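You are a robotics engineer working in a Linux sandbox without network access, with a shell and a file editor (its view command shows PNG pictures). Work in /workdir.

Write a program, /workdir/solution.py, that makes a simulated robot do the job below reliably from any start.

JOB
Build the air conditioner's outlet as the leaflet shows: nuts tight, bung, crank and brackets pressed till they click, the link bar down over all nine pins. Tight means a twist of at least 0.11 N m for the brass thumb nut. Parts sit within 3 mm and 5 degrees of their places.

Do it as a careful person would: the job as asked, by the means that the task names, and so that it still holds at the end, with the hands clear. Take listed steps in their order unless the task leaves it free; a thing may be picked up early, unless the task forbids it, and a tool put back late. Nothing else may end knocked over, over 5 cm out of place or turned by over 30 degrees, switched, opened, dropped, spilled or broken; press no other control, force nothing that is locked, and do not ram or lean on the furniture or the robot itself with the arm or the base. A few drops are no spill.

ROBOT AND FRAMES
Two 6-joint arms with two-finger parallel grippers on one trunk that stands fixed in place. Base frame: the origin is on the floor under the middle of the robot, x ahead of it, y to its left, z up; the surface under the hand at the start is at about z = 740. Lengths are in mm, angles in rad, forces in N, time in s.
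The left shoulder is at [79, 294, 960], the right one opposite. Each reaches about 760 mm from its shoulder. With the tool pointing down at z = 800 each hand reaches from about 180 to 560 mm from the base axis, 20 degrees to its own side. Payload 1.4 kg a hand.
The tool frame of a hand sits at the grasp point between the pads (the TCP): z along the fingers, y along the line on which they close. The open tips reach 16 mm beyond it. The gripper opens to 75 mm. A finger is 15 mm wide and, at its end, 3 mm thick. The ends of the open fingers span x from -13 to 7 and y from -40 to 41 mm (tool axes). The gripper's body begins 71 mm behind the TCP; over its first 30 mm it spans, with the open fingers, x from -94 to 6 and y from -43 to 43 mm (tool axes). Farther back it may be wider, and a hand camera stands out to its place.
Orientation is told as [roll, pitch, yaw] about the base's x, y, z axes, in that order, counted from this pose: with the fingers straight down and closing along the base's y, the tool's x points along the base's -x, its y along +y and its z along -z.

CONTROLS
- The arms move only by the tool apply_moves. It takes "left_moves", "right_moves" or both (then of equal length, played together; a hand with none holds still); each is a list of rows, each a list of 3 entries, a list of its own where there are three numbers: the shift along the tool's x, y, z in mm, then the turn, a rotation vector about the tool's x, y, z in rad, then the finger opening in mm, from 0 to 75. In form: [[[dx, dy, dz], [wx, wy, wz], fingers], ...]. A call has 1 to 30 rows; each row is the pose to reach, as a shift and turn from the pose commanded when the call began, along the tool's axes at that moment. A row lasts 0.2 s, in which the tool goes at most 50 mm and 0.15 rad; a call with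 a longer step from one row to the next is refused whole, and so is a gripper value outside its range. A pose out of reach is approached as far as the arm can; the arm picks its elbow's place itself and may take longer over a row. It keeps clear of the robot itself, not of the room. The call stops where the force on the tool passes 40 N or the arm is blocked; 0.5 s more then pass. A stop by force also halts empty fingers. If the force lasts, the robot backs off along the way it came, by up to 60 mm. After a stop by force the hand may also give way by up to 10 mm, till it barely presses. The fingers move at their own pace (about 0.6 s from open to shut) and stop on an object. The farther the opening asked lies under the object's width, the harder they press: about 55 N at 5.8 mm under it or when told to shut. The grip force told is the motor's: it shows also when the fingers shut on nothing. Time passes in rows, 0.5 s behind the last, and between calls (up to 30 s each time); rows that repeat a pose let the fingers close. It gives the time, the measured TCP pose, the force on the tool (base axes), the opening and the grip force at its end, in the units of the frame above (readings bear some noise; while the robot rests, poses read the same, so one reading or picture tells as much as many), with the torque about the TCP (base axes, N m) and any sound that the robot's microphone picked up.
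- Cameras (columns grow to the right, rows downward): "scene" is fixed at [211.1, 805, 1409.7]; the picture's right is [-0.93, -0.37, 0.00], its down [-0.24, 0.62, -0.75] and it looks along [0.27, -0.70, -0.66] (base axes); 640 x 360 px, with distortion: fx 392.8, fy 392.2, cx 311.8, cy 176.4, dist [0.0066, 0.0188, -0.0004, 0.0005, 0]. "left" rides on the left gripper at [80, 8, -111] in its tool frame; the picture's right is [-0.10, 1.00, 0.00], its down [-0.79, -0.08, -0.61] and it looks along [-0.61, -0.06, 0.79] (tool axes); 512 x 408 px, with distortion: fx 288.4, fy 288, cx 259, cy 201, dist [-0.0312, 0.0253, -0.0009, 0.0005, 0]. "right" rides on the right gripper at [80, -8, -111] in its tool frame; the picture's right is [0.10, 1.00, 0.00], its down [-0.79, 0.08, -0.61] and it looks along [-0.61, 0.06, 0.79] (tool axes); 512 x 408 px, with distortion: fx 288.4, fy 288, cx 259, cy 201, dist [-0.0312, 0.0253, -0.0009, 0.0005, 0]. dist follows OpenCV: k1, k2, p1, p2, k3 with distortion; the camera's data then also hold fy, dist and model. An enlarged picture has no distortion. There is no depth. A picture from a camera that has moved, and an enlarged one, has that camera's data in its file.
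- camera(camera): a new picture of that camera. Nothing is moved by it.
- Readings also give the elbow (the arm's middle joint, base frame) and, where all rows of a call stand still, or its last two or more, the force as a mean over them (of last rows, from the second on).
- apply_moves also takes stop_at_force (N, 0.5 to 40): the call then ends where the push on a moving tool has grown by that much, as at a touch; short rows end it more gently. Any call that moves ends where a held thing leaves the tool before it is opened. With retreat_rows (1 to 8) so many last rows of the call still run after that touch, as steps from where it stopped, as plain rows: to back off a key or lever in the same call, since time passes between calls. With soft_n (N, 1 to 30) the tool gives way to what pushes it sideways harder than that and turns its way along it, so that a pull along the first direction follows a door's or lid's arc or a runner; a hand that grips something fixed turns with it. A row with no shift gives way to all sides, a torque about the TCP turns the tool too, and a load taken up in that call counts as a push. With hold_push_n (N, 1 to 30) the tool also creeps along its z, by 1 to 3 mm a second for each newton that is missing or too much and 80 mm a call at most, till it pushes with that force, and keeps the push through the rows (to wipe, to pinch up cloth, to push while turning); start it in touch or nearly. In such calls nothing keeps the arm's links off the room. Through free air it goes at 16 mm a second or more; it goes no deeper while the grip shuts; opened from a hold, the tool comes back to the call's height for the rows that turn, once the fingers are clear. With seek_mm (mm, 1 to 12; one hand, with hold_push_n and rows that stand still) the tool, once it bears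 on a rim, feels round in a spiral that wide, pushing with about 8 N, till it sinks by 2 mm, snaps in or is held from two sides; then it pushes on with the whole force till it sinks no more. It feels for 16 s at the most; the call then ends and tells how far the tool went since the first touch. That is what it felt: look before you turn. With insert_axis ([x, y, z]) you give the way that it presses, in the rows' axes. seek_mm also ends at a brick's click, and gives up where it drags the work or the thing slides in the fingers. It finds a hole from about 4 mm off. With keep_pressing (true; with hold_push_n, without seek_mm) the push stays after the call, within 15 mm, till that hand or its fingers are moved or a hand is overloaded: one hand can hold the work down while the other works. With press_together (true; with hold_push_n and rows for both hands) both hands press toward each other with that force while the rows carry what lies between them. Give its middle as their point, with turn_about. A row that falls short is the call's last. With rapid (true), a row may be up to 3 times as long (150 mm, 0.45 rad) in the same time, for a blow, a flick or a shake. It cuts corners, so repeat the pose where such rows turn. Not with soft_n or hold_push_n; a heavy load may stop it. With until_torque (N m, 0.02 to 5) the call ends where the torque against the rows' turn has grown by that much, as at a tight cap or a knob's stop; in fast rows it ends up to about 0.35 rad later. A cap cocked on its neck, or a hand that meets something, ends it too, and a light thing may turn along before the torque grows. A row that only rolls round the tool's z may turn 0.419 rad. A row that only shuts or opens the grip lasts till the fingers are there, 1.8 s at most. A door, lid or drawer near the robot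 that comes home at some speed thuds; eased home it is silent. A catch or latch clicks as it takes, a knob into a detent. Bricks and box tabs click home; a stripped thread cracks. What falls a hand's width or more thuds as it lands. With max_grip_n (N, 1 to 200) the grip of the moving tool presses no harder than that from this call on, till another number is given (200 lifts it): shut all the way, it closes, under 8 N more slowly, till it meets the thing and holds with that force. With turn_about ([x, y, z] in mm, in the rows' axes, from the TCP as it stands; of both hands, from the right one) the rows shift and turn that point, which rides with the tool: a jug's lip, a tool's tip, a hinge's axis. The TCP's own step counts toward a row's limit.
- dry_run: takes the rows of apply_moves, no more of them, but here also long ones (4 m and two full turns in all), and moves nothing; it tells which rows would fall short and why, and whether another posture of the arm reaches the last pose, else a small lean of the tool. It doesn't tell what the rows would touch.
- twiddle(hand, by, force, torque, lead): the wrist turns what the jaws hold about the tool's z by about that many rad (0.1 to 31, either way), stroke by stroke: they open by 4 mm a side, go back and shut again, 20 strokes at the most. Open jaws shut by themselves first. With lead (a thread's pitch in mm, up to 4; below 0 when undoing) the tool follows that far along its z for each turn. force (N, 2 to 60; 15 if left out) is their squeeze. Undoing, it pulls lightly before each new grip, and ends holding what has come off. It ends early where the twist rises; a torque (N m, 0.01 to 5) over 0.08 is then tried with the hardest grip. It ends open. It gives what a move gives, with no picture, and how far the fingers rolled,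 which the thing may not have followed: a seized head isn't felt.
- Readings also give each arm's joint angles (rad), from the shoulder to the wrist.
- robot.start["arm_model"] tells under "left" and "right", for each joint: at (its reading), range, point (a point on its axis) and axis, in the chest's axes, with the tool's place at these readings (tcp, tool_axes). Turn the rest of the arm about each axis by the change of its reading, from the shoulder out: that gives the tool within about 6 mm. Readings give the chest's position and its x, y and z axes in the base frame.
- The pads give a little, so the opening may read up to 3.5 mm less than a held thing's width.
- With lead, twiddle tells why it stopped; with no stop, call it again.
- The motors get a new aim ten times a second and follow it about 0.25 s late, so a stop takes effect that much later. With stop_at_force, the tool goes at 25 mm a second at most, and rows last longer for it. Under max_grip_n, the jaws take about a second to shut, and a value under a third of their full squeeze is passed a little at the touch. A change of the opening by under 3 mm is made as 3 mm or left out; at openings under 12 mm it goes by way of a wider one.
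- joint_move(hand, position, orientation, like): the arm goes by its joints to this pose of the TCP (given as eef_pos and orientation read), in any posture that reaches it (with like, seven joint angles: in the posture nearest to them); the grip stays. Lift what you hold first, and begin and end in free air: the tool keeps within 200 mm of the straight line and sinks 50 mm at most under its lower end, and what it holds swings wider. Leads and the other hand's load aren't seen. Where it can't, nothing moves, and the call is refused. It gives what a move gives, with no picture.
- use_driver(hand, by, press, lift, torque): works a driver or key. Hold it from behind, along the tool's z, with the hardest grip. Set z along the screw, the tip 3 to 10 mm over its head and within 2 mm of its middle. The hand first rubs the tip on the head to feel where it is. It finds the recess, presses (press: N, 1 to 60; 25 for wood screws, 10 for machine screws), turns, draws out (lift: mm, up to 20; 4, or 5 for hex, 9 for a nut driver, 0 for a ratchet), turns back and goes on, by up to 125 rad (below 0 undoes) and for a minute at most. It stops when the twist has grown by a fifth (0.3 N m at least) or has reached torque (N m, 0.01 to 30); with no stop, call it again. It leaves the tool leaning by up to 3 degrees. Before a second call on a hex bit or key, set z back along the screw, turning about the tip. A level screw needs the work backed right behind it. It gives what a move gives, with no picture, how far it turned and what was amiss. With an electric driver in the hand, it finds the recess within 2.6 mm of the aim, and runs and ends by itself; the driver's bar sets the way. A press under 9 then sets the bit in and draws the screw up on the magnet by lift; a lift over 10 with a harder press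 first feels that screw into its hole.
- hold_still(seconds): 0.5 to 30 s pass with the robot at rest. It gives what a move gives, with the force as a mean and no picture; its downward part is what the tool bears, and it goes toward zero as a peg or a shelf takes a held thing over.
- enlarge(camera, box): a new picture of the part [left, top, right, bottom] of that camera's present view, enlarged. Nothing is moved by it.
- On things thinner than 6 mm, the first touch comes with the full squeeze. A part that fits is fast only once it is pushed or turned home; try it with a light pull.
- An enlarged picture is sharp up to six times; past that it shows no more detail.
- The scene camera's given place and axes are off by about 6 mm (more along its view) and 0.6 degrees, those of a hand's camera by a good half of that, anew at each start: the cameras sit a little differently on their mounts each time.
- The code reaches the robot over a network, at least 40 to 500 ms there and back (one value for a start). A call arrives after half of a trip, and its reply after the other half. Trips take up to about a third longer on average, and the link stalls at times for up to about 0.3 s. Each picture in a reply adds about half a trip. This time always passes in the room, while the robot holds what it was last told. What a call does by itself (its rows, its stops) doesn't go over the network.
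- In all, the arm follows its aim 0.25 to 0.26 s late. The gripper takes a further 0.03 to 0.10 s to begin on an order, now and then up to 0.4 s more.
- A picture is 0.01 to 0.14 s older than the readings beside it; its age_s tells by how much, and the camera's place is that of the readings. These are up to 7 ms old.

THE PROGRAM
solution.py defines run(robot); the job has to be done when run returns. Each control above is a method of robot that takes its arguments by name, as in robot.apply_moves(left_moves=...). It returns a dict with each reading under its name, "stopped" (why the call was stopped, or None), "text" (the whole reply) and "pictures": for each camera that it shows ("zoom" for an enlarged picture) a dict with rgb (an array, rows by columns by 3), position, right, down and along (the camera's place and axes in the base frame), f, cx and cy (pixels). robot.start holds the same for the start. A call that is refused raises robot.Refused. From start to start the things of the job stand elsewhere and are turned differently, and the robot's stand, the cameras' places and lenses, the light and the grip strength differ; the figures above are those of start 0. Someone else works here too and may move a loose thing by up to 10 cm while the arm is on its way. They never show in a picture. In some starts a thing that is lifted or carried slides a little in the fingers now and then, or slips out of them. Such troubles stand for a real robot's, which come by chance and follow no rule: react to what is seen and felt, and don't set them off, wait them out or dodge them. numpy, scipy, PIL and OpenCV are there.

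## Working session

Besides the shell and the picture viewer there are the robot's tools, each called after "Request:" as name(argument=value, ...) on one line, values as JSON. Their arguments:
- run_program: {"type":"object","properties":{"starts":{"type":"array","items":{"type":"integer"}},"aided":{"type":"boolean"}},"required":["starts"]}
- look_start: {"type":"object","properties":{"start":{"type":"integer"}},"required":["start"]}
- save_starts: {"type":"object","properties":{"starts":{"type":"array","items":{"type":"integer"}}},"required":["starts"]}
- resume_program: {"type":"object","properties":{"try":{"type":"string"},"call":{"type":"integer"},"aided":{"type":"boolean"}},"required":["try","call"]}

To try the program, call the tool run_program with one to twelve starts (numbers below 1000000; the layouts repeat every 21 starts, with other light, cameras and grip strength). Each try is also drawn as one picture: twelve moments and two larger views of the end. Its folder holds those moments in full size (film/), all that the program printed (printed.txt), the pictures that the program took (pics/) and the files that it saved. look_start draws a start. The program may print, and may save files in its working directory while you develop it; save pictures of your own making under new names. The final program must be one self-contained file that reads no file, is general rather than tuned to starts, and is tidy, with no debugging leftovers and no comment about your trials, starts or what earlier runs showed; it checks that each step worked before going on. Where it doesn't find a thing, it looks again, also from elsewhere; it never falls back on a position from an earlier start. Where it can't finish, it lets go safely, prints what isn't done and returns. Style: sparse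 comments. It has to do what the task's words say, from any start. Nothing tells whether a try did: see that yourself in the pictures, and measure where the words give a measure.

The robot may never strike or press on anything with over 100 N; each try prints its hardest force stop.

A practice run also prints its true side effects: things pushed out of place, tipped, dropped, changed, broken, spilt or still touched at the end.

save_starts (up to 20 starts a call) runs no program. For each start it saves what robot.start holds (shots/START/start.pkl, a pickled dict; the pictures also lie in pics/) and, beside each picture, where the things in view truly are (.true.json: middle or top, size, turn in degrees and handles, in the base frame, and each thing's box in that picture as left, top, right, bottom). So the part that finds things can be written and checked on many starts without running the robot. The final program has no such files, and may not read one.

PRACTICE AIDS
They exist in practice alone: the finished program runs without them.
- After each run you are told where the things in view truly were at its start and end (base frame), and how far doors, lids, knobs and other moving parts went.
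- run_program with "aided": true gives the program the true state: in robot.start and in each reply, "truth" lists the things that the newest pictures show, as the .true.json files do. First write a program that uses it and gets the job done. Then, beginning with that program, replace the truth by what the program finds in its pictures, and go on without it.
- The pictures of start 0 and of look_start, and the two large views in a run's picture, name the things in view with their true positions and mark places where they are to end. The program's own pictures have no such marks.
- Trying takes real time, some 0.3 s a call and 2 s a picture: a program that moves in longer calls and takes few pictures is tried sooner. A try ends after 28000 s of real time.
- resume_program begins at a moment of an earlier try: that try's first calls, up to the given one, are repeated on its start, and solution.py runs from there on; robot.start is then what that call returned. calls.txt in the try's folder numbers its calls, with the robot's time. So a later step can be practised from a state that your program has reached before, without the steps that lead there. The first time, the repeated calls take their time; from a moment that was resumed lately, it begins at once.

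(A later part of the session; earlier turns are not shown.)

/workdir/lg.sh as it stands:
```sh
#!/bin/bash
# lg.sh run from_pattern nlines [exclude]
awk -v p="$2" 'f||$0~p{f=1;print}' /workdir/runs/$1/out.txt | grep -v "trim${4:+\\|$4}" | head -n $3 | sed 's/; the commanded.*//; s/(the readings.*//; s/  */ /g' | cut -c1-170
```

```bash
cd /workdir; ./lg.sh 025_start4 'FIT louvre' 40 'thing'; echo ...; sed -n '1240,1700p' runs/025_start4/out.txt | grep -n "pull\|shortfall\|carry\|PRINT\|thing base\|thing ribbed\|thing louvre\|thing link" | cut -c1-200 | head -50
```

```text
2249 c1159 FIT louvre [ 0. -39. 26.9] cpu260
2262 c1162 v407 see base 0.94/163 s4 [ 0.2 -0.9 0.4 0.1 0. -0.4] 
2262 c1162 v407 see louvre 0.98/117 s1 [ 0.8 -0.2 -1.1 0. 0.1 0. ] 
2262 c1162 shortfall 24
2262 c1162 pull base 1 ('right', '[499.4 -51.5 760.7] y-90 t25', array([-32., 0., 0.]))
2274 c1163 ! r F [ 0. -0.5 1.7] M [-0.02, 0.05, -0.03] z805.3 w 74.9
2276 c1164 ! r F [-0.3 0. 14.9] M [0.43, -0.09, 0.09] z803.7 w 13.7
2276 c1165 v408 see base 0.99/122 s15 [-1.2 -1.2 -3.2 -0.2 0.5 0.1] 
2279 c1166 ! r F [-7.4 -4.2 12.3] M [0.87, 0.01, 0.27] z806.2 w 13.7 stopped in row 8 (right hand): the force on the tool passed its limit at 42 N 
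2279 c1166 PRINT again: the arm was stopped
2282 c1167 ! r F [6. 3.1 0.3] M [-0.05, 0.03, 0.02] z869.8 w 13.3
2284 c1168 ! r F [-2.5 -1.8 1.4] M [0.03, 0.0, -0.01] z829.9 w 74.9
2284 c1169 v409 see base 0.46/148 s8 [ 2.9 0.5 2.1 0.1 -0.4 0. ] BAD
2284 c1169 v409 see louvre 0.96/126 s1 [ 0.1 2.5 0.4 0.1 -0.2 -0. ] 
2284 c1169 shortfall 24
2284 c1169 pull base 1 ('right', '[499.9 -51.3 760.7] y-90 t25', array([-32., 0., 0.]))
2296 c1170 ! r F [0.3 0.9 1.5] M [0.01, 0.04, -0.01] z802.1 w 74.9
2298 c1171 ! r F [-5. -2.2 6.1] M [0.13, -0.18, 0.02] z792.9 w 2.2
2298 c1172 v410 see base 0.23/120 s6 [ 2.3 0.7 1.7 0.2 -0.4 -0. ] BAD
2301 c1173 ! r F [-1.3 2.5 14.4] M [0.17, -0.25, 0.0] z773.3 w 3.2
2304 c1174 ! r F [-6.1 1. 23.6] M [0.23, -0.29, 0.1] z771.1 w 3.2
2308 c1175 ! r F [ 5.2 0.5 10.9] M [0.04, -0.36, -0.04] z771.6 w 2.9
2310 c1177 v411 see base 0.67/113 s34 [47. -2.4 0.8 0.1 -0.1 2.7] 
2310 c1177 forget rack [390.2 -77.1 740. ] y95 t0
2310 c1177 forget louvre [418. -73. 759.6] y95 t2
2413 c1222 v432 see base 0.84/154 s2 [ 0.4 0.6 0.7 0. -0. 0.1] 
2413 c1222 v432 see louvre 0.92/117 s1 [ 0.3 -1.1 -0.8 -0. 0.1 -0.2] 
2413 c1222 shortfall 48
2413 c1222 pull base 1 ('right', '[513.9 -58.1 761.7] y-75 t29', array([-56., 0., 0.]))
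2430 c1223 ! r F [-1.1 -0.2 1.1] M [-0.01, 0.05, 0.01] z804.7 w 74.5
2432 c1224 ! r F [-2.6 -1.3 0.5] M [-0.02, 0.0, 0.0] z787.4 w 0.0
2432 c1225 v433 see base 0.94/109 s4 [ 1.5 -0.1 0.3 -0. -0.2 0. ] 
2435 c1226 ! r F [1. 2.6 1.4] M [-0.05, 0.05, -0.03] z766.5 w 0.0
2438 c1227 ! r F [-5.7 -0.6 11.5] M [0.13, 0.01, 0.04] z760.4 w 0.0
2443 c1228 ! r F [4.8 1.6 2.2] M [0.05, -0.02, -0.05] z760.5 w 0.0
2446 c1229 ! r F [-4.7 -1.7 1.3] M [0.05, -0.04, 0.0] z788.0 w 0.0
2446 c1230 v434 see base 0.88/111 s3 [12.1 2.7 -0.5 -0. 0.1 0.1] 
2446 c1230 forget rack [390.4 -76.3 740.1] y95 t0
2446 c1230 forget louvre [417.2 -74.5 759.5] y95 t2
2541 c1276 v455 see base 0.87/181 s1 [ 0.4 0.3 0.6 0.1 -0.1 -0. ] 
...
3:2284 c1169  shortfall 24
4:2284 c1169  pull base 1 ('right', '[499.9 -51.3 760.7] y-90 t25', array([-32.,   0.,   0.]))
37:2399 c1219   thing base [563.8 -58.4 739.5] y92 t0 w0.86
38:2399 c1219   thing link bar [533.7 -72.8 801.4] y93 t1 w0.82
57:2399 c1219   thing louvre [417.  -73.3 760.1] y95 t2 w0.90
63:2413 c1222  shortfall 48
64:2413 c1222  pull base 1 ('right', '[513.9 -58.1 761.7] y-75 t29', array([-56.,   0.,   0.]))
98:2524 c1272   thing base [520.2 -55.2 739.4] y92 t0 w0.86
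99:2524 c1272   thing link bar [490.1 -69.5 801.3] y93 t1 w0.82
118:2524 c1272   thing louvre [416.6 -74.6 760.2] y94 t2 w0.88
124:2541 c1276  shortfall 8
125:2541 c1276  pull base 1 ('right', '[470.5 -49.6 760.6] y-90 t25', array([-16.,   0.,   0.]))
159:2640 c1326   thing base [519.1 -50.3 739.4] y93 t0 w0.86
160:2640 c1326   thing link bar [489.  -64.7 801.4] y93 t1 w0.82
179:2640 c1326   thing louvre [416.3 -74.5 760.3] y94 t2 w0.84
185:2658 c1330  shortfall 8
186:2658 c1330  pull base 1 ('right', '[469.4 -44.7 760.7] y-90 t25', array([-16.,   0.,   0.]))
220:2758 c1380   thing base [518.8 -50.5 739.6] y92 t0 w0.86
221:2758 c1380   thing link bar [488.8 -65.  801.6] y93 t1 w0.82
240:2758 c1380   thing louvre [416.  -74.7 760.7] y95 t2 w0.89
246:2780 c1384  shortfall 8
247:2780 c1384  pull base 1 ('right', '[468.9 -50.4 761.8] y-75 t29', array([-16.,   0.,   0.]))
281:2884 c1434   thing base [517.  -49.9 739.5] y93 t0 w0.86
282:2884 c1434   thing link bar [487.2 -64.7 801.4] y93 t1 w0.82
301:2884 c1434   thing louvre [416.1 -75.  760.1] y94 t2 w0.82
307:2906 c1438  shortfall 8
308:2906 c1438  pull base 1 ('right', '[467.4 -44.3 760.7] y-90 t25', array([-16.,   0.,   0.]))
342:3006 c1488   thing base [516.9 -47.8 739.5] y93 t0 w0.86
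343:3006 c1488   thing link bar [487.1 -62.6 801.5] y93 t1 w0.82
362:3006 c1488   thing louvre [416.  -74.5 759.7] y94 t2 w0.87
368:3028 c1492  shortfall 8
369:3028 c1492  pull base 1 ('right', '[467.  -47.6 761.7] y-75 t29', array([-16.,   0.,   0.]))
403:3128 c1542   thing base [517.1 -48.3 739.4] y93 t0 w0.86
404:3128 c1542   thing link bar [487.1 -62.9 801.3] y93 t1 w0.82
423:3128 c1542   thing louvre [415.7 -74.4 760.5] y94 t2 w0.87
429:3146 c1546  carry louvre right w42.0 cost9.6 from [ 421.8 -158.8  774.7] y-85 t30 to [ 560.2 -130.7  780.9] y-87 t30 base
457:3204 c1578 PRINT again: the base does not lie as it did
461:3208 c1581  shortfall 8
```

```bash
cd /workdir; grep -n "pull\|shortfall\|PRINT\|FIT\|thing base\|thing rack" runs/025_start2/out.txt | cut -c1-150 | head -24; ./lg.sh 025_start2 'pull base' 9 'thing'; ls runs/025_start2 | grep -v "^v[0-9]" | head
```

```text
28:  88 c51   thing base [691.3   9.  739.7] y-88 t0 w0.89
33:  88 c51   thing rack [491.5  24.8 740. ] y81 t0 w0.93
50:  88 c51 FIT bung [-20.   42.    5.6] cpu48
55: 122 c54  shortfall 48
56: 122 c54  pull base 1 ('right', '[645.6   2.  760.7] y-120 t48', array([-56.,   0.,   0.]))
91: 224 c104   thing base [690.2  11.7 739.7] y-88 t0 w0.89
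112: 224 c104   thing rack [490.7  24.8 739.8] y-99 t0 w0.75
118: 239 c108  shortfall 48
119: 239 c108  pull base 1 ('right', '[644.4   4.7 760.6] y-120 t48', array([-56.,   0.,   0.]))
154: 340 c158   thing base [689.8  11.8 739.6] y-88 t0 w0.89
175: 340 c158   thing rack [490.   25.6 739.8] y81 t0 w0.75
181: 355 c162  shortfall 48
182: 355 c162  pull base 1 ('right', '[644.1   4.8 760.5] y-120 t48', array([-56.,   0.,   0.]))
217: 455 c212   thing base [689.2  11.4 739.6] y-88 t0 w0.89
238: 455 c212   thing rack [489.3  25.4 739.8] y-99 t0 w0.74
244: 470 c216  shortfall 48
245: 470 c216  pull base 1 ('right', '[643.5   4.4 760.6] y-120 t48', array([-56.,   0.,   0.]))
280: 570 c266   thing base [688.7  11.8 739.6] y-88 t0 w0.89
301: 570 c266   thing rack [488.8  25.6 739.8] y81 t0 w0.73
307: 585 c270  shortfall 48
308: 585 c270  pull base 1 ('right', '[643.    4.8 760.5] y-120 t48', array([-56.,   0.,   0.]))
343: 686 c320   thing base [688.4  12.6 739.6] y-88 t0 w0.89
364: 686 c320   thing rack [488.4  26.7 739.9] y81 t0 w0.93
370: 701 c324  shortfall 48
 122 c54 pull base 1 ('right', '[645.6 2. 760.7] y-120 t48', array([-56., 0., 0.]))
 128 c55 ! r F [-5.3 -2.8 -0.1] M [0.01, 0.05, 0.04] z797.2 w 75.0
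 130 c56 ! r F [-3.5 -1.5 1.6] M [-0.03, 0.03, 0.01] z787.2 w 0.0
 130 c57 v29 see base 0.81/237 s9 [ 1.2 -1.7 -1.9 -0.2 0.1 -0.4] 
 133 c58 ! r F [-5.1 -1.3 0.8] M [0.0, -0.01, 0.03] z764.2 w 0.0
 136 c59 ! r F [-3.2 -1.3 3. ] M [0.02, 0.0, -0.02] z758.2 w 0.0
 141 c60 ! r F [ 4.9 0.3 -0.3] M [0.08, -0.01, 0.05] z755.7 w 0.0
 144 c61 ! r F [-0.4 -0.3 -0.2] M [0.02, 0.02, 0.01] z784.3 w 0.0
 144 c62 v30 see base 0.94/190 s25 [54.5 1.6 -0.7 -0.1 0.3 -0.1] 
calls.txt
film
film.png
fits.pkl
nogrip1026.pkl
nogrip108.pkl
nogrip1080.pkl
nogrip1134.pkl
nogrip1188.pkl
nogrip1242.pkl
```

View /workdir/shots/2/pics/000_scene.png

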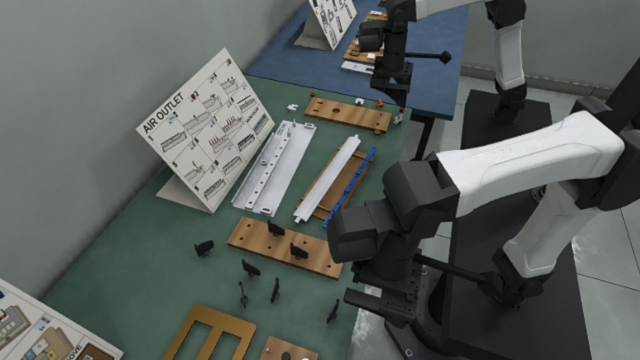

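```bash
cd /workdir; sed -n '658,843p' runs/025_start3/out.txt | grep -v "trim\|misfit\|see base" | sed 's/  */ /g' | cut -c1-150 | head -90
```

```text
1320 c665 FIT vane [-145. 13. 5.] cpu136
1329 c668 v233 see vane block 0.97/102 s1 [-0.2 0.3 0.1 -0. 0.1 0.1] 
1329 c669 v234 see vane 0.78/123 s0 [ 0.4 -0. -0. 0.1 0.2 0. ] 
1329 c669 examine vane True [442.1 356.1 740. ] y30 t0 w1.38
1329 c669 carry vane left w2.5 cost7.6 from [441.1 357.8 794.5] y120 t0 to [540.1 219.3 799.7] y60 t0 vane block
1344 c672 v235 see vane 0.81/105 s1 [-0.9 1.2 0.3 -0. 0.1 -0.1] 
1346 c674 v236 see vane 0.79/101 s4 [ 0.1 1.3 0.5 -0. -0. 0.1] 
1350 c676 v237 see vane 0.78/120 s2 [ 0.1 -0.7 0.1 -0.1 0. -0.1] 
1354 c680 v238 held vane 0.79/65 s0 [ 0.5 0. -1. -0. -0.1 0.2] 
1354 c680 picked inhand [-0.2 -0. 0.2 -0. 0.1 0.2]
1354 c680 place w 1.5 56.1
1359 c683 v239 see vane block 1.00/173 s2 [ 0.5 1. 0.2 -0.1 0.1 0. ] 
1359 c684 v240 see vane block 1.00/155 s1 [ 0.2 0.1 0.4 -0.1 0.1 0. ] 
1359 c684 v240 held vane 0.72/51 s0 [-0.1 0. 0.2 -0. -0. 0. ] 
1359 c684 at [-0.8 -1.1 34.9] [-0. -0.4 0.1] F [-3.4 1. -0.4]
1362 c686 v241 see vane block 1.00/139 s5 [-0.1 -1.1 0.4 -0.2 0. -0.1] 
1362 c686 v241 held vane 0.77/54 s0 [ 0.1 -0. -0.1 -0. 0.1 -0. ] 
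1362 c686 at [-0.6 1. 12. ] [0.5 0.2 0. ] F [ 0.9 -0.6 -1.4]
1365 c688 v242 see vane block 1.00/126 s0 [-0.1 -0. -0.4 -0.4 -0.1 0. ] 
1365 c688 v242 held vane 0.75/55 s0 [ 0.1 0. -0.1 -0.1 0. 0. ] 
1365 c688 at [-0.5 0.3 5.4] [0.2 0.1 0.1] F [-2.9 0.3 1.1]
1367 c689 placed F [-4. 1.4 0.1]
1377 c694 v243 see vane block 1.00/90 s8 [-1.6 -1.7 0.4 -0.1 0.1 0.1] 
1377 c695 v244 see vane 0.82/113 s0 [ 0.2 0.5 0.5 0. -0. 0.2] 
1377 c695 carry vane left w2.5 cost4.1 from [536.1 211.8 794.6] y-120 t30 to [591.5 98.7 793.9] y175 t30 base
1383 c698 v245 see vane 0.78/111 s1 [-0.5 -0.4 -0.3 0.1 0.2 0.3] 
1386 c700 v246 see vane 0.81/96 s0 [ 0.1 -0.4 0. -0.1 0.2 -0. ] 
1390 c702 v247 see vane 0.82/108 s1 [ 0.1 0.2 0.4 -0. 0. 0.1] 
1394 c706 v248 held vane 0.73/69 s13 [ 4.3 0.2 -0.9 0.1 3.7 -0. ] 
1394 c706 picked inhand [ 0.9 0.1 0.8 -0.1 4.2 0.1]
1394 c706 place w 1.5 55.7
1399 c710 v250 held vane 0.70/51 s0 [ 0. -0. 0.1 0.2 -0.3 -0.1] 
1399 c710 at [-0.3 2.1 35.3] [ 0.3 -0.1 0.4] F [-2.4 1.9 0.7]
1403 c712 v251 held vane 0.73/54 s0 [-0.3 -0. 0.5 0.1 -0.4 -0.1] 
1403 c712 at [ 1. 1.4 12.7] [ 0.2 -0.3 0.5] F [-8.3 3.9 1. ]
1406 c714 v252 held vane 0.76/53 s0 [-0.2 -0. 0.3 0.1 -0.4 -0. ] 
1406 c714 at [ 3.7 -1.6 10.6] [-0.4 -1. 0.1] F [ 2. -2.4 6.2]
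1413 c719 v254 held vane 0.75/53 s0 [-0.2 -0. 0.3 0.1 -0.2 -0. ] 
1413 c719 at [ 0.6 0.3 14. ] [-0. -0.1 -0. ] F [-1.4 0.6 1.1]
1421 c722 v255 held vane 0.76/53 s0 [-0.2 -0. 0.4 0.1 -0.3 0. ] 
1421 c722 at [ 4. -2.1 10.1] [-0.4 -1. -0. ] F [ 1.1 -1.4 4.3]
1428 c727 v257 held vane 0.73/54 s0 [-0.2 -0. 0.3 0.1 -0.2 -0. ] 
1428 c727 at [-1. 0.2 12.9] [0.1 0.1 0.1] F [ 0.7 -0.2 0.4]
1437 c730 v258 held vane 0.76/53 s0 [-0.1 0. 0.2 0.1 -0.2 -0. ] 
1437 c730 at [ 4.1 -1.7 10.1] [-0.4 -1. -0. ] F [-2.1 1.6 3.6]
1444 c735 v260 held vane 0.73/53 s0 [-0.1 0. 0.2 0.1 -0.2 -0. ] 
1444 c735 at [ 0.2 -1.5 13. ] [-0.1 -0.1 0. ] F [ 0. 0.9 -0.8]
1453 c738 v261 held vane 0.79/53 s0 [-0.1 0. 0.3 0.1 -0.2 0. ] 
1453 c738 at [ 4. -2.4 10.1] [-0.4 -1. 0. ] F [-5.8 2.9 2. ]
1460 c743 v263 held vane 0.75/53 s0 [-0.2 -0. 0.3 0. -0.3 0. ] 
1460 c743 at [ 0.3 1.2 14.8] [-0. -0.1 0. ] F [-2.4 1.4 -1.2]
1468 c746 v264 held vane 0.74/53 s0 [-0.1 0. 0.2 0. -0.1 0. ] 
1468 c746 at [ 4.3 -0.9 10.3] [-0.4 -0.9 -0. ] F [-3.6 0.9 3.6]
1476 c751 v266 held vane 0.74/53 s0 [-0.1 0. 0.2 0. -0.1 -0. ] 
1476 c751 at [ 1.4 0.6 14.2] [ 0.1 0. -0. ] F [-3.6 1.3 0.4]
1484 c754 v267 held vane 0.76/52 s0 [-0.1 -0. 0.2 0. -0.2 0. ] 
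1484 c754 at [ 4.6 -1.7 10.2] [-0.2 -0.9 -0.2] F [-4.8 1.9 2.7]
1491 c759 v269 held vane 0.73/53 s0 [-0.2 -0. 0.3 0. -0.2 0. ] 
1491 c759 at [-0.1 1. 14.6] [ 0.1 -0.1 -0.1] F [-3.4 2.8 0.6]
1500 c762 v270 held vane 0.75/53 s0 [-0.1 0. 0.1 -0. -0.1 0. ] 
1500 c762 at [ 3.7 -1.1 9.9] [-0.5 -0.9 -0.1] F [-3. 1.5 4.9]
1507 c767 v272 held vane 0.73/53 s0 [-0.1 -0. 0.1 0. -0.1 0. ] 
1507 c767 at [-0.3 0.8 14.4] [-0.1 0.2 0.3] F [-0.3 -0.1 -2. ]
1516 c770 v273 held vane 0.76/52 s0 [-0.1 0. 0.2 0. -0.1 -0. ] 
1516 c770 at [ 4.8 -1.5 9.9] [-0.3 -1.1 -0. ] F [-0.1 -0.2 5. ]
1520 c773 put_back
1520 c773 place w 1.5 55.6
1525 c776 v275 see vane block 0.98/135 s1 [-0.3 -1.1 -0.2 -0. 0.1 -0.1] 
1525 c777 v276 see vane block 0.98/172 s0 [ 0. -0. 0. 0. 0. 0.] 
1525 c777 v276 held vane 0.75/50 s0 [-0.2 -0. 0.2 0. -0.3 0. ] 
1525 c777 at [ 0.6 0.9 35.4] [-0.1 -0.1 -0. ] F [-0.6 0. 0. ]
1528 c779 v277 see vane block 0.97/168 s1 [-0.4 -0.2 -0. 0.1 0. 0. ] 
1528 c779 v277 held vane 0.74/53 s0 [-0.1 0. 0.3 -0. -0.3 0.1] 
1528 c779 at [ 0.9 -0.1 13.7] [ 0. -0.2 -0. ] F [0.5 0. 1.3]
1531 c781 v278 see vane block 0.97/163 s1 [ 0.2 2.2 -1.1 -0. 0.1 0.2] 
1531 c781 v278 held vane 0.70/53 s0 [-0.1 -0. 0.2 -0. -0.2 0. ] 
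1531 c781 at [1.2 2.5 9.9] [ 0.7 -0.5 -0.1] F [ 1.5 -2.3 7.6]
1536 c784 v279 see vane block 1.00/149 s1 [ 0.3 -0.2 0.4 -0. -0.1 -0.1] 
1538 c786 v280 see vane block 0.98/167 s2 [-0.4 -0.2 -0.3 0.1 0. 0.1] 
1538 c786 v280 held vane 0.73/53 s0 [-0.1 -0. 0.2 0. -0.4 0. ] 
1538 c786 at [ 0.5 0.1 13. ] [ 0.1 -0.3 0.1] F [0.7 0.4 0.7]
1547 c789 v281 see vane block 0.97/161 s0 [-0.2 0.5 -1.3 0.1 0.1 0.1] 
1547 c789 v281 held vane 0.70/54 s0 [ 0. 0. 0.1 -0. -0.1 0. ] 
1547 c789 at [2.1 0.2 9.7] [ 0.2 -0.4 -0.2] F [ 0.8 -2.4 6.8]
1551 c792 v282 see vane block 1.00/148 s1 [ 0.2 0.1 0.6 -0. -0.1 -0. ] 
1554 c794 v283 see vane block 0.98/169 s0 [ 0. 0. -0.3 0. 0. -0. ] 
1554 c794 v283 held vane 0.72/53 s0 [-0.1 -0. 0.3 -0. -0.3 0. ] 
1554 c794 at [ 0.3 0.4 13.4] [ 0.2 -0.1 -0.1] F [1.1 0.2 1.6]
1562 c797 v284 see vane block 0.98/162 s0 [-0.5 0. -1.4 -0. 0.2 0. ] 
1562 c797 v284 held vane 0.71/54 s0 [-0. -0. 0.1 -0. -0.1 0. ] 
```

```bash
cd /workdir; R=runs/025_start3; python mont.py v/a.jpg 3 1.0 $R/v247.jpg $R/v248.jpg $R/v252.jpg $R/v255.jpg $R/v278.jpg $R/v281.jpg; cat src/belief.py
```

```text
# ---------------------------------------------------------------- where the hands and things truly are

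LINK_MASS = (1.0, 1.0, 0.4, 0.35, 0.9)
LINK_CENTRE = ((0, 0, 132), (-50, 0, 120), (0, 0, 60), (0, 0, 20), (15, 0, 70))
JOINT_AXIS = (2, 1, 1, 1, 0, 2)


def joint_lines(hand, q):
    F = frames(hand, q)
    return F, np.array([f[:3, 3] for f in F[:6]]), np.array([f[:3, k] for f, k in zip(F, JOINT_AXIS)])


def weight_torque(hand, q):
    F, points, axes = joint_lines(hand, q)
    torque = np.zeros(6)
    for i, (mass, centre) in enumerate(zip(LINK_MASS, LINK_CENTRE)):
        arm = apply(F[i + 1], centre) - points[:i + 2]
        torque[:i + 2] += 9.81e-3 * mass * (arm[:, 0] * axes[:i + 2, 1] - arm[:, 1] * axes[:i + 2, 0])
    return torque


def about(point, x):
    """A small motion x, given in the room's axes about point."""
    return pose(point) @ exp(x) @ pose(-point)


def carried(R, origin, p):
    """How p moves with a small motion that is given in the axes R about origin."""
    return np.block([[R, np.cross(R.T, p - origin).T], [np.zeros((3, 3)), R]])


class Belief:
    """One Kalman filter over the joints' errors, the camera mounts and the poses of the things.

    A joint's error is an offset, a sag under weight, a once-a-turn ripple and a local rest that
    fades as the arm moves on; the arm's foot may be off as well."""

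    SIZE = 42
    LOCAL, ROOT, MOUNT = slice(24, 30), slice(30, 36), slice(36, 42)
    LOCAL_SPREAD, KEEP = vec(0.08, 0.07, 0.09, 0.15, 0.15, 0.15) * DEG, vec(0.88, 0.96, 0.97, 0.96, 0.93, 0.93)
    MEAN = np.concatenate([vec(0, 0.4, -0.3, 1, 0, 0) * DEG, vec(0, 0.02, 0.1, 0.3, 0.75, 0.2) * DEG, np.zeros(18),
                           vec(0, 0, 0.5, 0, -0.65, 0) * MM_DEG, np.zeros(6)])
    SPREAD = np.concatenate([vec(0.35, 0.2, 0.2, 2, 1.3, 2.3) * DEG, vec(0, 0.02, 0.03, 0.08, 0.2, 0.8) * DEG,
                             np.full(12, 0.12 * DEG), LOCAL_SPREAD, vec(12, 10, 2, 0.15, 0.15, 0.3) * MM_DEG,
                             vec(3.5, 2.5, 4, 0.3, 0.3, 0.3) * MM_DEG])

    def __init__(self, start):
        self.told = {hand: inv(read_pose(hand, start)) @ camera_pose(start['pictures'][hand]) for hand in SIDE}
        self.first = {hand: i * self.SIZE for i, hand in enumerate(SIDE)}
        self.x = np.concatenate([self.MEAN, self.MEAN, np.zeros(len(SMALL))])
        self.P = np.diag(np.concatenate([self.SPREAD, self.SPREAD, np.full(len(SMALL), 0.01)]) ** 2)
        self.q = {hand: read_joints(hand, start) for hand in SIDE}
        self.things = []
        for hand, q in self.q.items():
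            T = forward(hand, q)
            J = self.hand_motion(hand, q, T[:3, 3])[:3]
            J[:, self.part(hand, self.MOUNT)] = 0
            S, noise = J @ self.P @ J.T, np.eye(3) * 4.0 ** 2
            self.learn(J, S + noise, T[:3, 3] - (T @ self.error(hand, q))[:3, 3], 0)

    def part(self, hand, which=slice(0, SIZE)):
        return slice(self.first[hand] + which.start, self.first[hand] + which.stop)

    def fade(self, hand, q):
        return math.exp(-np.linalg.norm(q - self.q[hand]) / 0.6)

    def terms(self, hand, q):
        return np.array([np.ones(6), weight_torque(hand, q), np.sin(q), np.cos(q), np.full(6, self.fade(hand, q))])

    def flex(self, hand):
        """How far the links bend about each joint, per N m."""
        return np.maximum(self.x[self.part(hand, slice(6, 12))], 0)

    def error(self, hand, q):
        """The true tool pose in the axes of the pose that is read."""
        x = self.x[self.part(hand)]
        dq = (self.terms(hand, q) * x[:30].reshape(5, 6)).sum(0)
        return inv(forward(hand, q)) @ about(root(hand), x[self.ROOT]) @ forward(hand, q + dq)

    def mount(self, hand):
        return exp(self.x[self.part(hand, self.MOUNT)]) @ self.told[hand]

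    def camera(self, view):
        return view.read @ self.error(view.hand, view.q) @ self.mount(view.hand)

    def move_to(self, hand, q):
        keep = self.fade(hand, q) * self.KEEP
        k = self.part(hand, self.LOCAL)
        self.x[k] *= keep
        self.P[k] *= keep[:, None]
        self.P[:, k] *= keep
        self.P[k, k] += np.diag(self.LOCAL_SPREAD ** 2) * (1 - keep ** 2)
        self.q[hand] = q

    def slot(self, thing):
        i = len(self.x) + 6 * self.things.index(thing)
        return slice(i, i + 6)

    def put(self, thing, T, spread, axes=None, on=None):
        """Forgets what was known of the thing's pose; with on, the new one is known from that thing's."""
        if thing not in self.things:
            self.things.append(thing)
            self.P = np.pad(self.P, (0, 6))
        k, F = self.slot(thing), np.eye(len(self.P))
        F[k] = 0
        if on:
            F[k, self.slot(on)] = carried(np.eye(3), on.T[:3, 3], T[:3, 3])
        self.P = F @ self.P @ F.T
        thing.T = T
        self.loosen(thing, spread, axes=axes)

    def forget(self, thing):
        if thing in self.things:
            self.P = np.delete(np.delete(self.P, self.slot(thing), 0), self.slot(thing), 1)
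            self.things.remove(thing)

    @contextlib.contextmanager
    def trial(self):
        """What is learnt meanwhile is forgotten afterwards."""
        x, P, things, poses = self.x.copy(), self.P.copy(), list(self.things), [t.T for t in self.things]
        try:
            yield
        finally:
            self.x, self.P, self.things = x, P, things
            for thing, T in zip(things, poses):
                thing.T = T

    def loosen(self, thing, spread, origin=None, axes=None):
        k = self.slot(thing)
        p = thing.T[:3, 3]
        J = carried(np.eye(3) if axes is None else axes[:3, :3], p if origin is None else origin, p)
        self.P[k, k] += J @ np.diag((np.asarray(spread) * MM_DEG) ** 2) @ J.T

    def reframe(self, thing, hand, q, tool, taken):
        """A held thing's pose is kept in the tool's axes, any other in the room's."""
        self.move_to(hand, q)
        world = thing.T if taken else tool @ thing.T
        J = self.hand_motion(hand, q, world[:3, 3])
        J[:, self.part(hand, self.MOUNT)] = 0
        k, R = self.slot(thing), np.kron(np.eye(2), tool[:3, :3])
        F = np.eye(len(self.P))
        F[k] = R.T @ (F[k] - J) if taken else R @ F[k] + J
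        self.P = F @ self.P @ F.T
        thing.T, thing.held = (inv(tool) @ world if taken else world), taken
        self.rescale(thing.kind)

    def rescale(self, kind):
        """How large a small part seems depends on how it is lit and what lies behind it."""
        if kind in SMALL:
            k = 2 * self.SIZE + SMALL.index(kind)
            self.x[k] = self.P[k] = self.P[:, k] = 0
            self.P[k, k] = (0.015 if kind is VANE else 0.01) ** 2

    def hand_motion(self, hand, q, p):
        """How a point p that rides with the camera moves as each unknown changes."""
        F, points, axes = joint_lines(hand, q)
        joint = np.vstack([np.cross(axes, p - points).T, axes.T])
        J = np.zeros((6, len(self.P)))
        J[:, self.part(hand)] = np.hstack([joint * t for t in self.terms(hand, q)] +
                                          [carried(np.eye(3), root(hand), p), carried(F[6][:3, :3], F[6][:3, 3], p)])
        return J

    def learn(self, J, S, motion, cov):
        K = self.P @ J.T @ np.linalg.inv(S)
        step = K @ motion
        self.P -= K @ (S - cov) @ K.T
        self.P = (self.P + self.P.T) / 2
        self.x += step[:len(self.x)]
        for thing in self.things:
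            thing.T = about(thing.T[:3, 3], step[self.slot(thing)]) @ thing.T

    def match(self, view, thing, screens=()):
        """Fits the thing in the picture; the result goes to accept if it is good."""
        if thing.held:
            view.T = self.mount(view.hand)
            J = np.zeros((6, len(self.P)))
            J[:, self.part(view.hand, self.MOUNT)] = -carried(np.eye(3), np.zeros(3), thing.T[:3, 3])
        else:
            view.T = self.camera(view)
            J = -self.hand_motion(view.hand, view.q, thing.T[:3, 3])
        J[:, self.slot(thing)] = np.eye(6)
        T, ray = thing.T, thing.middle() - view.T[:3, 3]
        if thing.kind in SMALL:
            scale = 2 * self.SIZE + SMALL.index(thing.kind)
            T, J[:3, scale] = pose(ray * self.x[scale]) @ T, ray
        S = J @ self.P @ J.T + np.diag((thing.kind.blur * MM_DEG) ** 2)
        S[:3, :3] += np.outer(ray, ray) * thing.kind.scale_blur ** 2
        pivot = pose(R=thing.T[:3, :3].T)
        tint = None if view.colours is None else view.colours == thing.kind.colour
        found = locate(thing.kind.shape, view, T, S, pivot, tint, dark=thing.kind.dark, screens=screens)
        found.update = J, S, log(inv(T @ pivot) @ found.T @ pivot), found.cov
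        found.surprise = found.update[2] @ np.linalg.solve(S, found.update[2])
        view.T = self.camera(view)
        return found

    def accept(self, view, found):
        self.learn(*found.update)
        view.T = self.camera(view)

    def match_fingers(self, hand, views):
        """Finds the camera's true mount from the fingers in its pictures."""
        J = np.zeros((6, len(self.P)))
        J[:, self.part(hand, self.MOUNT)] = -np.eye(6)
        for view in views:
            tips = Shape([s for s in finger_solids(view.opening) if s[0][0, 2] > -40], step=1.5)
            tips.keep((tips.points[:, 2] > -28) & (np.abs(tips.points[:, 2] + 11.4) > 0.05))
            view.T = self.mount(hand)
            view.blocked[:] = False
            S = J @ self.P @ J.T + np.diag((0.08 * MM_DEG) ** 2)
            found = locate(tips, view, np.eye(4), S, np.eye(4), dark=1, outline=True)
            if found.score < 0.5:
                return False
            self.learn(J, S, log(found.T), found.cov)
        return True
```

View /workdir/v/a.jpg

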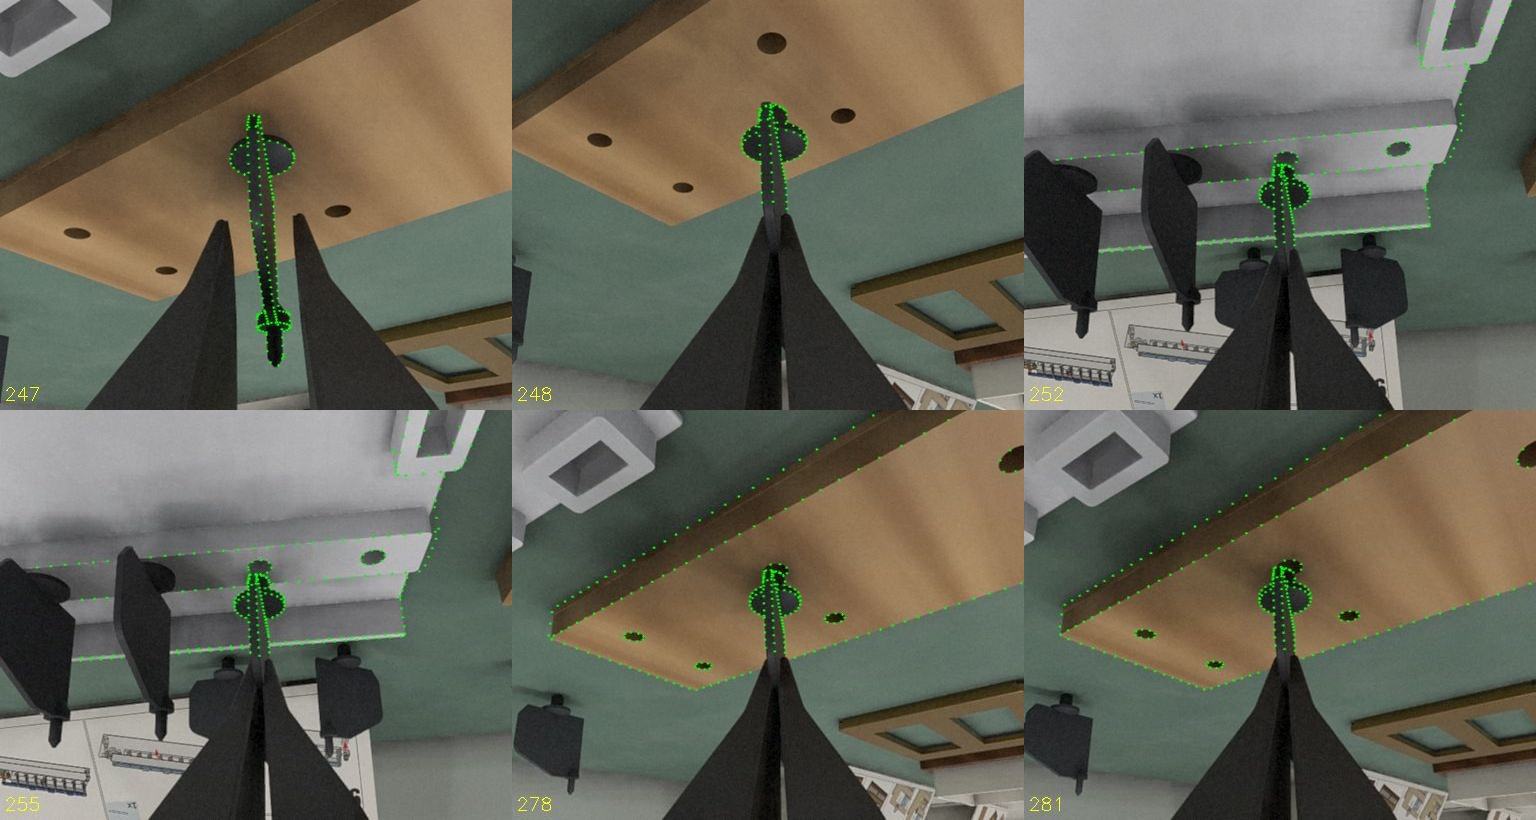

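```bash
cd /workdir; cat refit.py; cat src/see.py | sed -n 95,328p
```

```text
from dev import *
import re
def pics(run): return sorted((f for f in glob.glob(f'/workdir/runs/{run}/pics/*.png') if not os.path.basename(f).startswith('000_')),key=lambda f:int(os.path.basename(f).split('_')[0]))
KN={k.name:k for k in KINDS}
def views(kind,runs,least=.6,most=60,held=None,zoom=500,per=3):
    out=[]
    for run in runs:
        F=[f for f in pickle.load(open(f'/workdir/runs/{run}/fits.pkl','rb')) if f['kind']==kind and f['score']>least and f['amount']>25 and held in(None,f['held'])]
        P=pics(run); seen=[]
        for f in F:
            ray=unit(inv(f['C'])[:3,3])
            if any(ray@r>.985 and h==f['held'] for r,h in seen): continue
            p=json.load(open(P[f['n']-1][:-3]+'json'))
            if p['f']<zoom: continue
            seen.append((ray,f['held'])); p['rgb']=cv2.imread(P[f['n']-1])[:,:,::-1]; v=View(p,f['mount'])
            v.blocked=silhouette(gripper_solids(f['opening']),v,np.eye(4),2+p['f']/288); v.T=np.eye(4)
            for n,T in f['screens']:
                if n in KN and apply(T,KN[n].middle)[2]<apply(f['C'],KN[kind].middle)[2] and KN[n] in SMALL: v.blocked|=silhouette(KN[n].shape.solids,v,T,2)
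            v.name=run[4:]+' %d'%f['n']; out.append([[v],f['C']])
    return out[:most]
def crops(G,shape,r,n=8,size=300,cols=4,mid=None,plain=False,f='v/a.jpg'):
    ims=[]
    for (v,),T in G[:n]:
        m=apply(T,shape.corners.mean(0) if mid is None else mid); uv=v.project(m); h=r*v.f[0]/m[2]; k=size/(2*h)
        M=np.array([[k,0,size/2-k*uv[0]],[0,k,size/2-k*uv[1]]]); im=cv2.warpAffine(v.raw[:,:,::-1],M,(size,size),flags=cv2.INTER_CUBIC); im=(255*(im/255.)**.75).astype(np.uint8)
        if not plain:
            for p in edge_points(shape,v,T)[1]: cv2.circle(im,tuple(np.round((p*k+M[:,2])*8).astype(int)),5,(0,0,255),-1,cv2.LINE_AA,3)
        cv2.putText(im,v.name,(2,12),0,.4,(0,255,255),1); ims.append(im)
    ims+=[ims[0]*0]*(-len(ims)%cols); cv2.imwrite(f,np.vstack([np.hstack(ims[i:i+cols]) for i in range(0,len(ims),cols)]),[cv2.IMWRITE_JPEG_QUALITY,88])
R22=[os.path.basename(r) for r in sorted(glob.glob('/workdir/runs/022_*'))]
    return [apply(T, r) for r in rings]


class Shape:
    """Convex solids, each a stack of rings, and the rims of holes in them; a well is a round hole that one can see into."""

    def __init__(self, solids, holes=(), step=2.0, well=None):
        self.solids, self.well = solids, well
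        self.hulls = []
        edges = []
        for rings in solids:
            rings = np.array(rings)
            nxt = np.roll(rings, -1, 1)
            side = np.cross(nxt[1:] - rings[:-1], rings[1:] - nxt[:-1])
            side /= np.linalg.norm(side, axis=2, keepdims=True) + 1e-12
            top = unit(np.cross(rings[-1], nxt[-1]).sum(0))
            foot = -unit(np.cross(rings[0], nxt[0]).sum(0))
            n = rings.shape[1]
            faces = np.concatenate([np.tile(foot, (1, n, 1)), side, np.tile(top, (1, n, 1))])
            normals = np.vstack([side.reshape(-1, 3), top, foot])
            self.hulls.append((normals, (rings.reshape(-1, 3) @ normals.T).max(0)))
            for a, b, n1, n2 in ((rings, nxt, faces[:-1], faces[1:]),
                                 (rings[:-1], rings[1:], side, np.roll(side, 1, 1))):
                e = np.concatenate([a, b, n1, n2], 2).reshape(-1, 12)
                edges.append(np.column_stack([e, np.zeros(len(e))]))
        for rim in holes:
            nxt = np.roll(rim, -1, 0)
            n = np.tile(unit(np.cross(rim, nxt).sum(0)), (len(rim), 1))
            edges.append(np.column_stack([rim, nxt, n, n, np.ones(len(rim))]))
        self.edges = E = np.vstack(edges)
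        length = np.linalg.norm(E[:, 3:6] - E[:, :3], axis=1)
        count = np.where(length > 0.15, np.ceil(length / step), 0).astype(int)
        self.of = k = np.repeat(np.arange(len(E)), count)
        self.at = (np.arange(len(k)) - np.repeat(np.cumsum(count) - count, count) + 0.5) / count[k]
        self.tangent = (E[k, 3:6] - E[k, :3]) / length[k, None]
        self.points = E[k, :3] + self.at[:, None] * (E[k, 3:6] - E[k, :3])
        self.length = length[k] / count[k]
        self.n1, self.n2, self.rim = E[k, 6:9], E[k, 9:12], E[k, 12] > 0
        self.crease = (self.n1 * self.n2).sum(1) < 0.85
        self.corners = np.vstack([np.vstack(r) for r in solids])
        flush = np.zeros(len(k), bool)
        for a, b in ((self.n1, self.n2), (self.n2, self.n1)):
            beyond = self.points + 0.3 * (b - a * (a * b).sum(1, keepdims=True))
            flush |= self.crease & self.holds(beyond - 0.07 * a) & ~self.holds(beyond + 0.07 * a)
        self.keep(~flush)

    def holds(self, pts):
        return np.any([(pts @ normals.T < offsets).all(1) for normals, offsets in self.hulls], 0)

    def keep(self, which):
        for name in ('of', 'at', 'tangent', 'points', 'length', 'n1', 'n2', 'rim', 'crease'):
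            setattr(self, name, getattr(self, name)[which])

    def hides(self, pts, eye, skin=0.12):
        hidden = np.zeros(len(pts), bool)
        for normals, offsets in self.hulls:
            a = pts @ normals.T - offsets + skin
            b = eye @ normals.T - offsets + skin
            t = a / np.where(np.abs(a - b) < 1e-9, 1e-9, a - b)
            enter = np.where(a > 0, np.where(b > 0, 2, t), 0).max(1)
            leave = np.where((b > 0) & (a <= 0), t, 1).min(1)
            hidden |= enter < leave
        if self.well is not None:
            middle = self.well.mean(0)
            through = pts + (eye - pts) * ((middle[2] - pts[:, 2:]) / (eye[2] - pts[:, 2:]))
            hidden &= np.linalg.norm(through - middle, axis=1) > np.linalg.norm(self.well[0] - middle) - 1
        return hidden

    def seen(self, eye, outline=False):
        """The edge points that show from eye."""
        ray = eye - self.points
        f1, f2 = (self.n1 * ray).sum(1) > 0, (self.n2 * ray).sum(1) > 0
        k = np.flatnonzero((f1 != f2) | (f1 & (self.rim | (self.crease & (not outline)))))
        out = (self.n1[k] + self.n2[k]) * 0.15
        return k[~self.hides(self.points[k] + out, eye)], f1 != f2


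def disc(r):
    return cv2.getStructuringElement(cv2.MORPH_ELLIPSE, (2 * int(r) + 1,) * 2)


def silhouette(solids, view, T, grow=0, floor=-1e9):
    m = np.zeros((view.h, view.w), np.uint8)
    C = inv(view.T)
    for rings in solids:
        local = apply(C, np.maximum(apply(T, np.vstack(rings)), (-1e9, -1e9, floor)))
        if local[:, 2].min() > 10:
            uv = np.clip(view.pixels(local), -8000, 8000)
            cv2.fillConvexPoly(m, cv2.convexHull(np.round(uv * 16).astype(np.int32)), 1, shift=4)
    return (cv2.dilate(m, disc(grow)) if grow else m) > 0


def edge_points(shape, view, T, outline=False, screens=()):
    """Visible edge points with their pixels and outward normals in the picture."""
    C = inv(view.T) @ T
    eye = inv(C)[:3, 3]
    k, contour = shape.seen(eye, outline)
    P = apply(C, shape.points[k])
    uv = view.pixels(P)
    keep = view.free(uv) & (P[:, 2] > 30)
    for other, To in screens:
        if keep.any():
            keep[keep] = ~other.hides(apply(inv(To) @ T, shape.points[k[keep]]),
                                      apply(inv(To), view.T[:3, 3]), -0.6)
    k, P, uv = k[keep], P[keep], uv[keep]
    t = view.pixels(P + 0.1 * shape.tangent[k] @ C[:3, :3].T) - uv
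    size = np.linalg.norm(t, axis=1) + 1e-9
    n = np.stack([t[:, 1], -t[:, 0]], 1) / size[:, None]
    out = np.where(shape.rim[k, None], np.cross(shape.tangent[k], shape.n1[k]), shape.n1[k] + shape.n2[k])
    n *= np.where(((view.pixels(P + 0.1 * out @ C[:3, :3].T) - uv) * n).sum(1) < 0, -1, 1)[:, None]
    return k, uv, n, size * 10 * shape.length[k], contour[k]


def edge_search(img, uv, n, reach, sign):
    """Offset along n to the likeliest edge, and its strength; sign > 0 asks for darker inside."""
    s = np.arange(-math.ceil(reach) - 2, math.ceil(reach) + 3.0)
    t = np.stack([-n[:, 1], n[:, 0]], 1)
    line = uv[:, None] + s[None, :, None] * n[:, None]
    prof = sum(sample(img, line + d * t[:, None]) for d in (-1.2, 0, 1.2)).reshape(len(uv), len(s), -1) / 3
    g = (prof[:, 2:] - prof[:, :-2]) / 2
    mag = np.sqrt((g * g).mean(2))
    mag = np.where(g.sum(2) * sign[:, None] < 0, 0, mag)
    mid = mag[:, 1:-1]
    peak = (mid >= mag[:, :-2]) & (mid > mag[:, 2:])
    worth = peak * mid / (mid + 6.0) * np.exp(-0.5 * (s[2:-2] / (0.7 * reach)) ** 2)
    j = worth.argmax(1)
    i = np.arange(len(uv))
    a, b, c = mag[i, j], mag[i, j + 1], mag[i, j + 2]
    return s[j + 2] + np.clip(0.5 * (a - c) / np.minimum(a - 2 * b + c, -1e-6), -0.5, 0.5), b * (worth[i, j] > 0)


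class Fit:
    """A pose with its covariance (in the pivot's axes) and the share of edges that agree."""

    def __init__(self, T, cov, score, amount):
        self.T, self.cov, self.score, self.amount = T, cov, score, amount


def fit(shape, views, T0, sigma, pivot=None, reaches=(12, 8, 5, 3, 2), outline=False, dark=0,
        screens=(), start=None):
    """Refines T0 on the pictures' edges; sigma is how far it may be off, in the pivot's axes."""
    P = np.eye(4) if pivot is None else pivot
    sigma = np.asarray(sigma, float)
    prior = np.diag(1 / (sigma * vec(1, 1, 1, DEG, DEG, DEG)) ** 2) if sigma.ndim == 1 else np.linalg.inv(sigma)
    T, H, score, amount = (T0 if start is None else start), prior, 0.0, 0.0
    pts = apply(inv(P), shape.points)
    for reach in reaches:
        found = []
        for view in views:
            k, uv, n, length, contour = edge_points(shape, view, T, outline, screens)
            if len(k):
                sign = np.where(shape.rim[k], 1 if dark <= 0 else -1, dark * contour)
                d, g = edge_search(view.img, uv, n, reach, sign)
                found.append((view, k, uv + d[:, None] * n, n, np.minimum(length / 6, 1), g, contour | shape.rim[k]))
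        if not found:
            return Fit(T, np.linalg.inv(prior), 0.0, 0.0)
        for spread in (0.6 * reach, 0.4 * reach, 0.25 * reach):
            H, b = prior.copy(), -prior @ log(inv(T0 @ P) @ T @ P)
            agree = amount = 0.0
            for view, k, target, n, share, g, sure in found:
                C = inv(view.T) @ T @ P
                X = apply(C, pts[k])
                r = ((target - view.pixels(X)) * n).sum(1)
                a = n * view.f / X[:, 2:]
                a = np.column_stack([a, -(a * X[:, :2]).sum(1) / X[:, 2]]) @ C[:3, :3]
                J = np.column_stack([a, np.cross(pts[k], a)])
                w = share * g * g / (g * g + 9) / (1 + (r / spread) ** 2) ** 2 / max(spread, 0.7) ** 2
                H += J.T @ (J * w[:, None])
                b += J.T @ (w * r)
                agree += (share * sure * (np.abs(r) < 1.5) * (g > 1.5)).sum()
                amount += (share * sure).sum()
            T = T @ P @ exp(np.linalg.solve(H, b)) @ inv(P)
            score = agree / max(amount, 1e-6)
    return Fit(T, np.linalg.inv(H), score, amount)


def slides(view, uv, n, weight, spread, blur):
    """The shifts in the picture at which these edges find most of their like."""
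    far = int(min(3.5 * math.sqrt(np.linalg.eigvalsh(spread)[1]), 200))
    grain = np.pad(cv2.GaussianBlur(view.grain(), (0, 0), blur), ((far, far), (far, far), (0, 0)))
    corner = np.round(uv).astype(int)
    angle = np.column_stack([n[:, 0] ** 2 - n[:, 1] ** 2, 2 * n[:, 0] * n[:, 1]])
    lo = corner.min(0)
    stencil = np.zeros(tuple(np.ptp(corner, axis=0)[::-1] + 1) + (2,), np.float32)
    np.add.at(stencil, tuple((corner - lo).T[::-1]), angle * (weight / weight.sum())[:, None])
    window = grain[lo[1]:lo[1] + len(stencil) + 2 * far, lo[0]:lo[0] + stencil.shape[1] + 2 * far]
    worth = cv2.matchTemplate(np.ascontiguousarray(window, np.float32), stencil, cv2.TM_CCORR)
    d = np.stack(np.meshgrid(*[np.arange(-far, far + 1.0)] * 2), -1)
    worth *= np.exp(-np.einsum('abi,ij,abj->ab', d, np.linalg.inv(spread), d) / 40).astype(np.float32)
    peaks = np.argwhere((worth == cv2.dilate(worth, disc(4))) & (worth >= 0.6 * worth.max()))
    return [d[p] for p in sorted(map(tuple, peaks), key=lambda p: -worth[p])[:4]]


def locate(shape, view, T, cov, pivot, tint=None, **how):
    """Like fit, but searches as far as cov allows; tint marks the pixels of the shape's colour."""
    def edges(T):
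        return edge_points(shape, view, T, how.get('outline', False), how.get('screens', ()))

    def worth(found):
        share = 1.0
        if tint is not None:
            k, uv, n, length, contour = edges(found.T)
            if contour.any():
                inner = (uv - 2.5 * n)[None, contour]
                share = 0.5 + 0.5 * np.average(sample(tint.astype(np.float32), inner)[0], weights=length[contour] + 1e-6)
        return found.score * found.amount ** 0.3 * share

    best, most = Fit(T, cov, 0.0, 0.0), 0.0
    draws = np.random.default_rng(0).standard_normal((4, 6)) @ np.linalg.cholesky(cov).T
    for draw in [np.zeros(6)] + [s * d for d in draws for s in (1, -1)]:
        guess = T @ pivot @ exp(draw) @ inv(pivot)
        k, uv, n, length, contour = edges(guess)
        if len(k) < 8:
            break
        C = inv(view.T) @ guess @ pivot
        pts = apply(inv(pivot), shape.points[k])
        A = np.stack([(view.pixels(apply(C @ exp(d), pts)) - uv) / d.sum() for d in np.diag(0.01 * MM_DEG)], 2)
        mean = A.mean(0)
        spread = mean @ cov @ mean.T + np.eye(2)
        rest = math.sqrt(np.einsum('pik,kl,pil->p', A - mean, cov, A - mean).mean())
        reach = min(max(2.0 * rest + 2.5, 4.0), 22.0)
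        reaches = [reach] + [r for r in (15, 10, 7, 4.5) if r < 0.8 * reach] + [3, 2]
        shifts = []
        if spread.trace() > 4:
            shifts = slides(view, uv, n, length * np.where(contour | shape.rim[k], 1, 0.4), spread, min(1 + 0.6 * rest, 6))
        for d in shifts + [np.zeros(2)] * all(np.hypot(*d) > 3 for d in shifts):
            start = guess @ pivot @ exp(cov @ mean.T @ np.linalg.solve(spread, d)) @ inv(pivot)
            found = fit(shape, [view], T, cov, pivot, reaches, start=start, **how)
            found.worth = worth(found)
            if found.worth > most:
                best, most = found, found.worth
        if best.score > 0.88 or rest < 3:
            break
    return best
```

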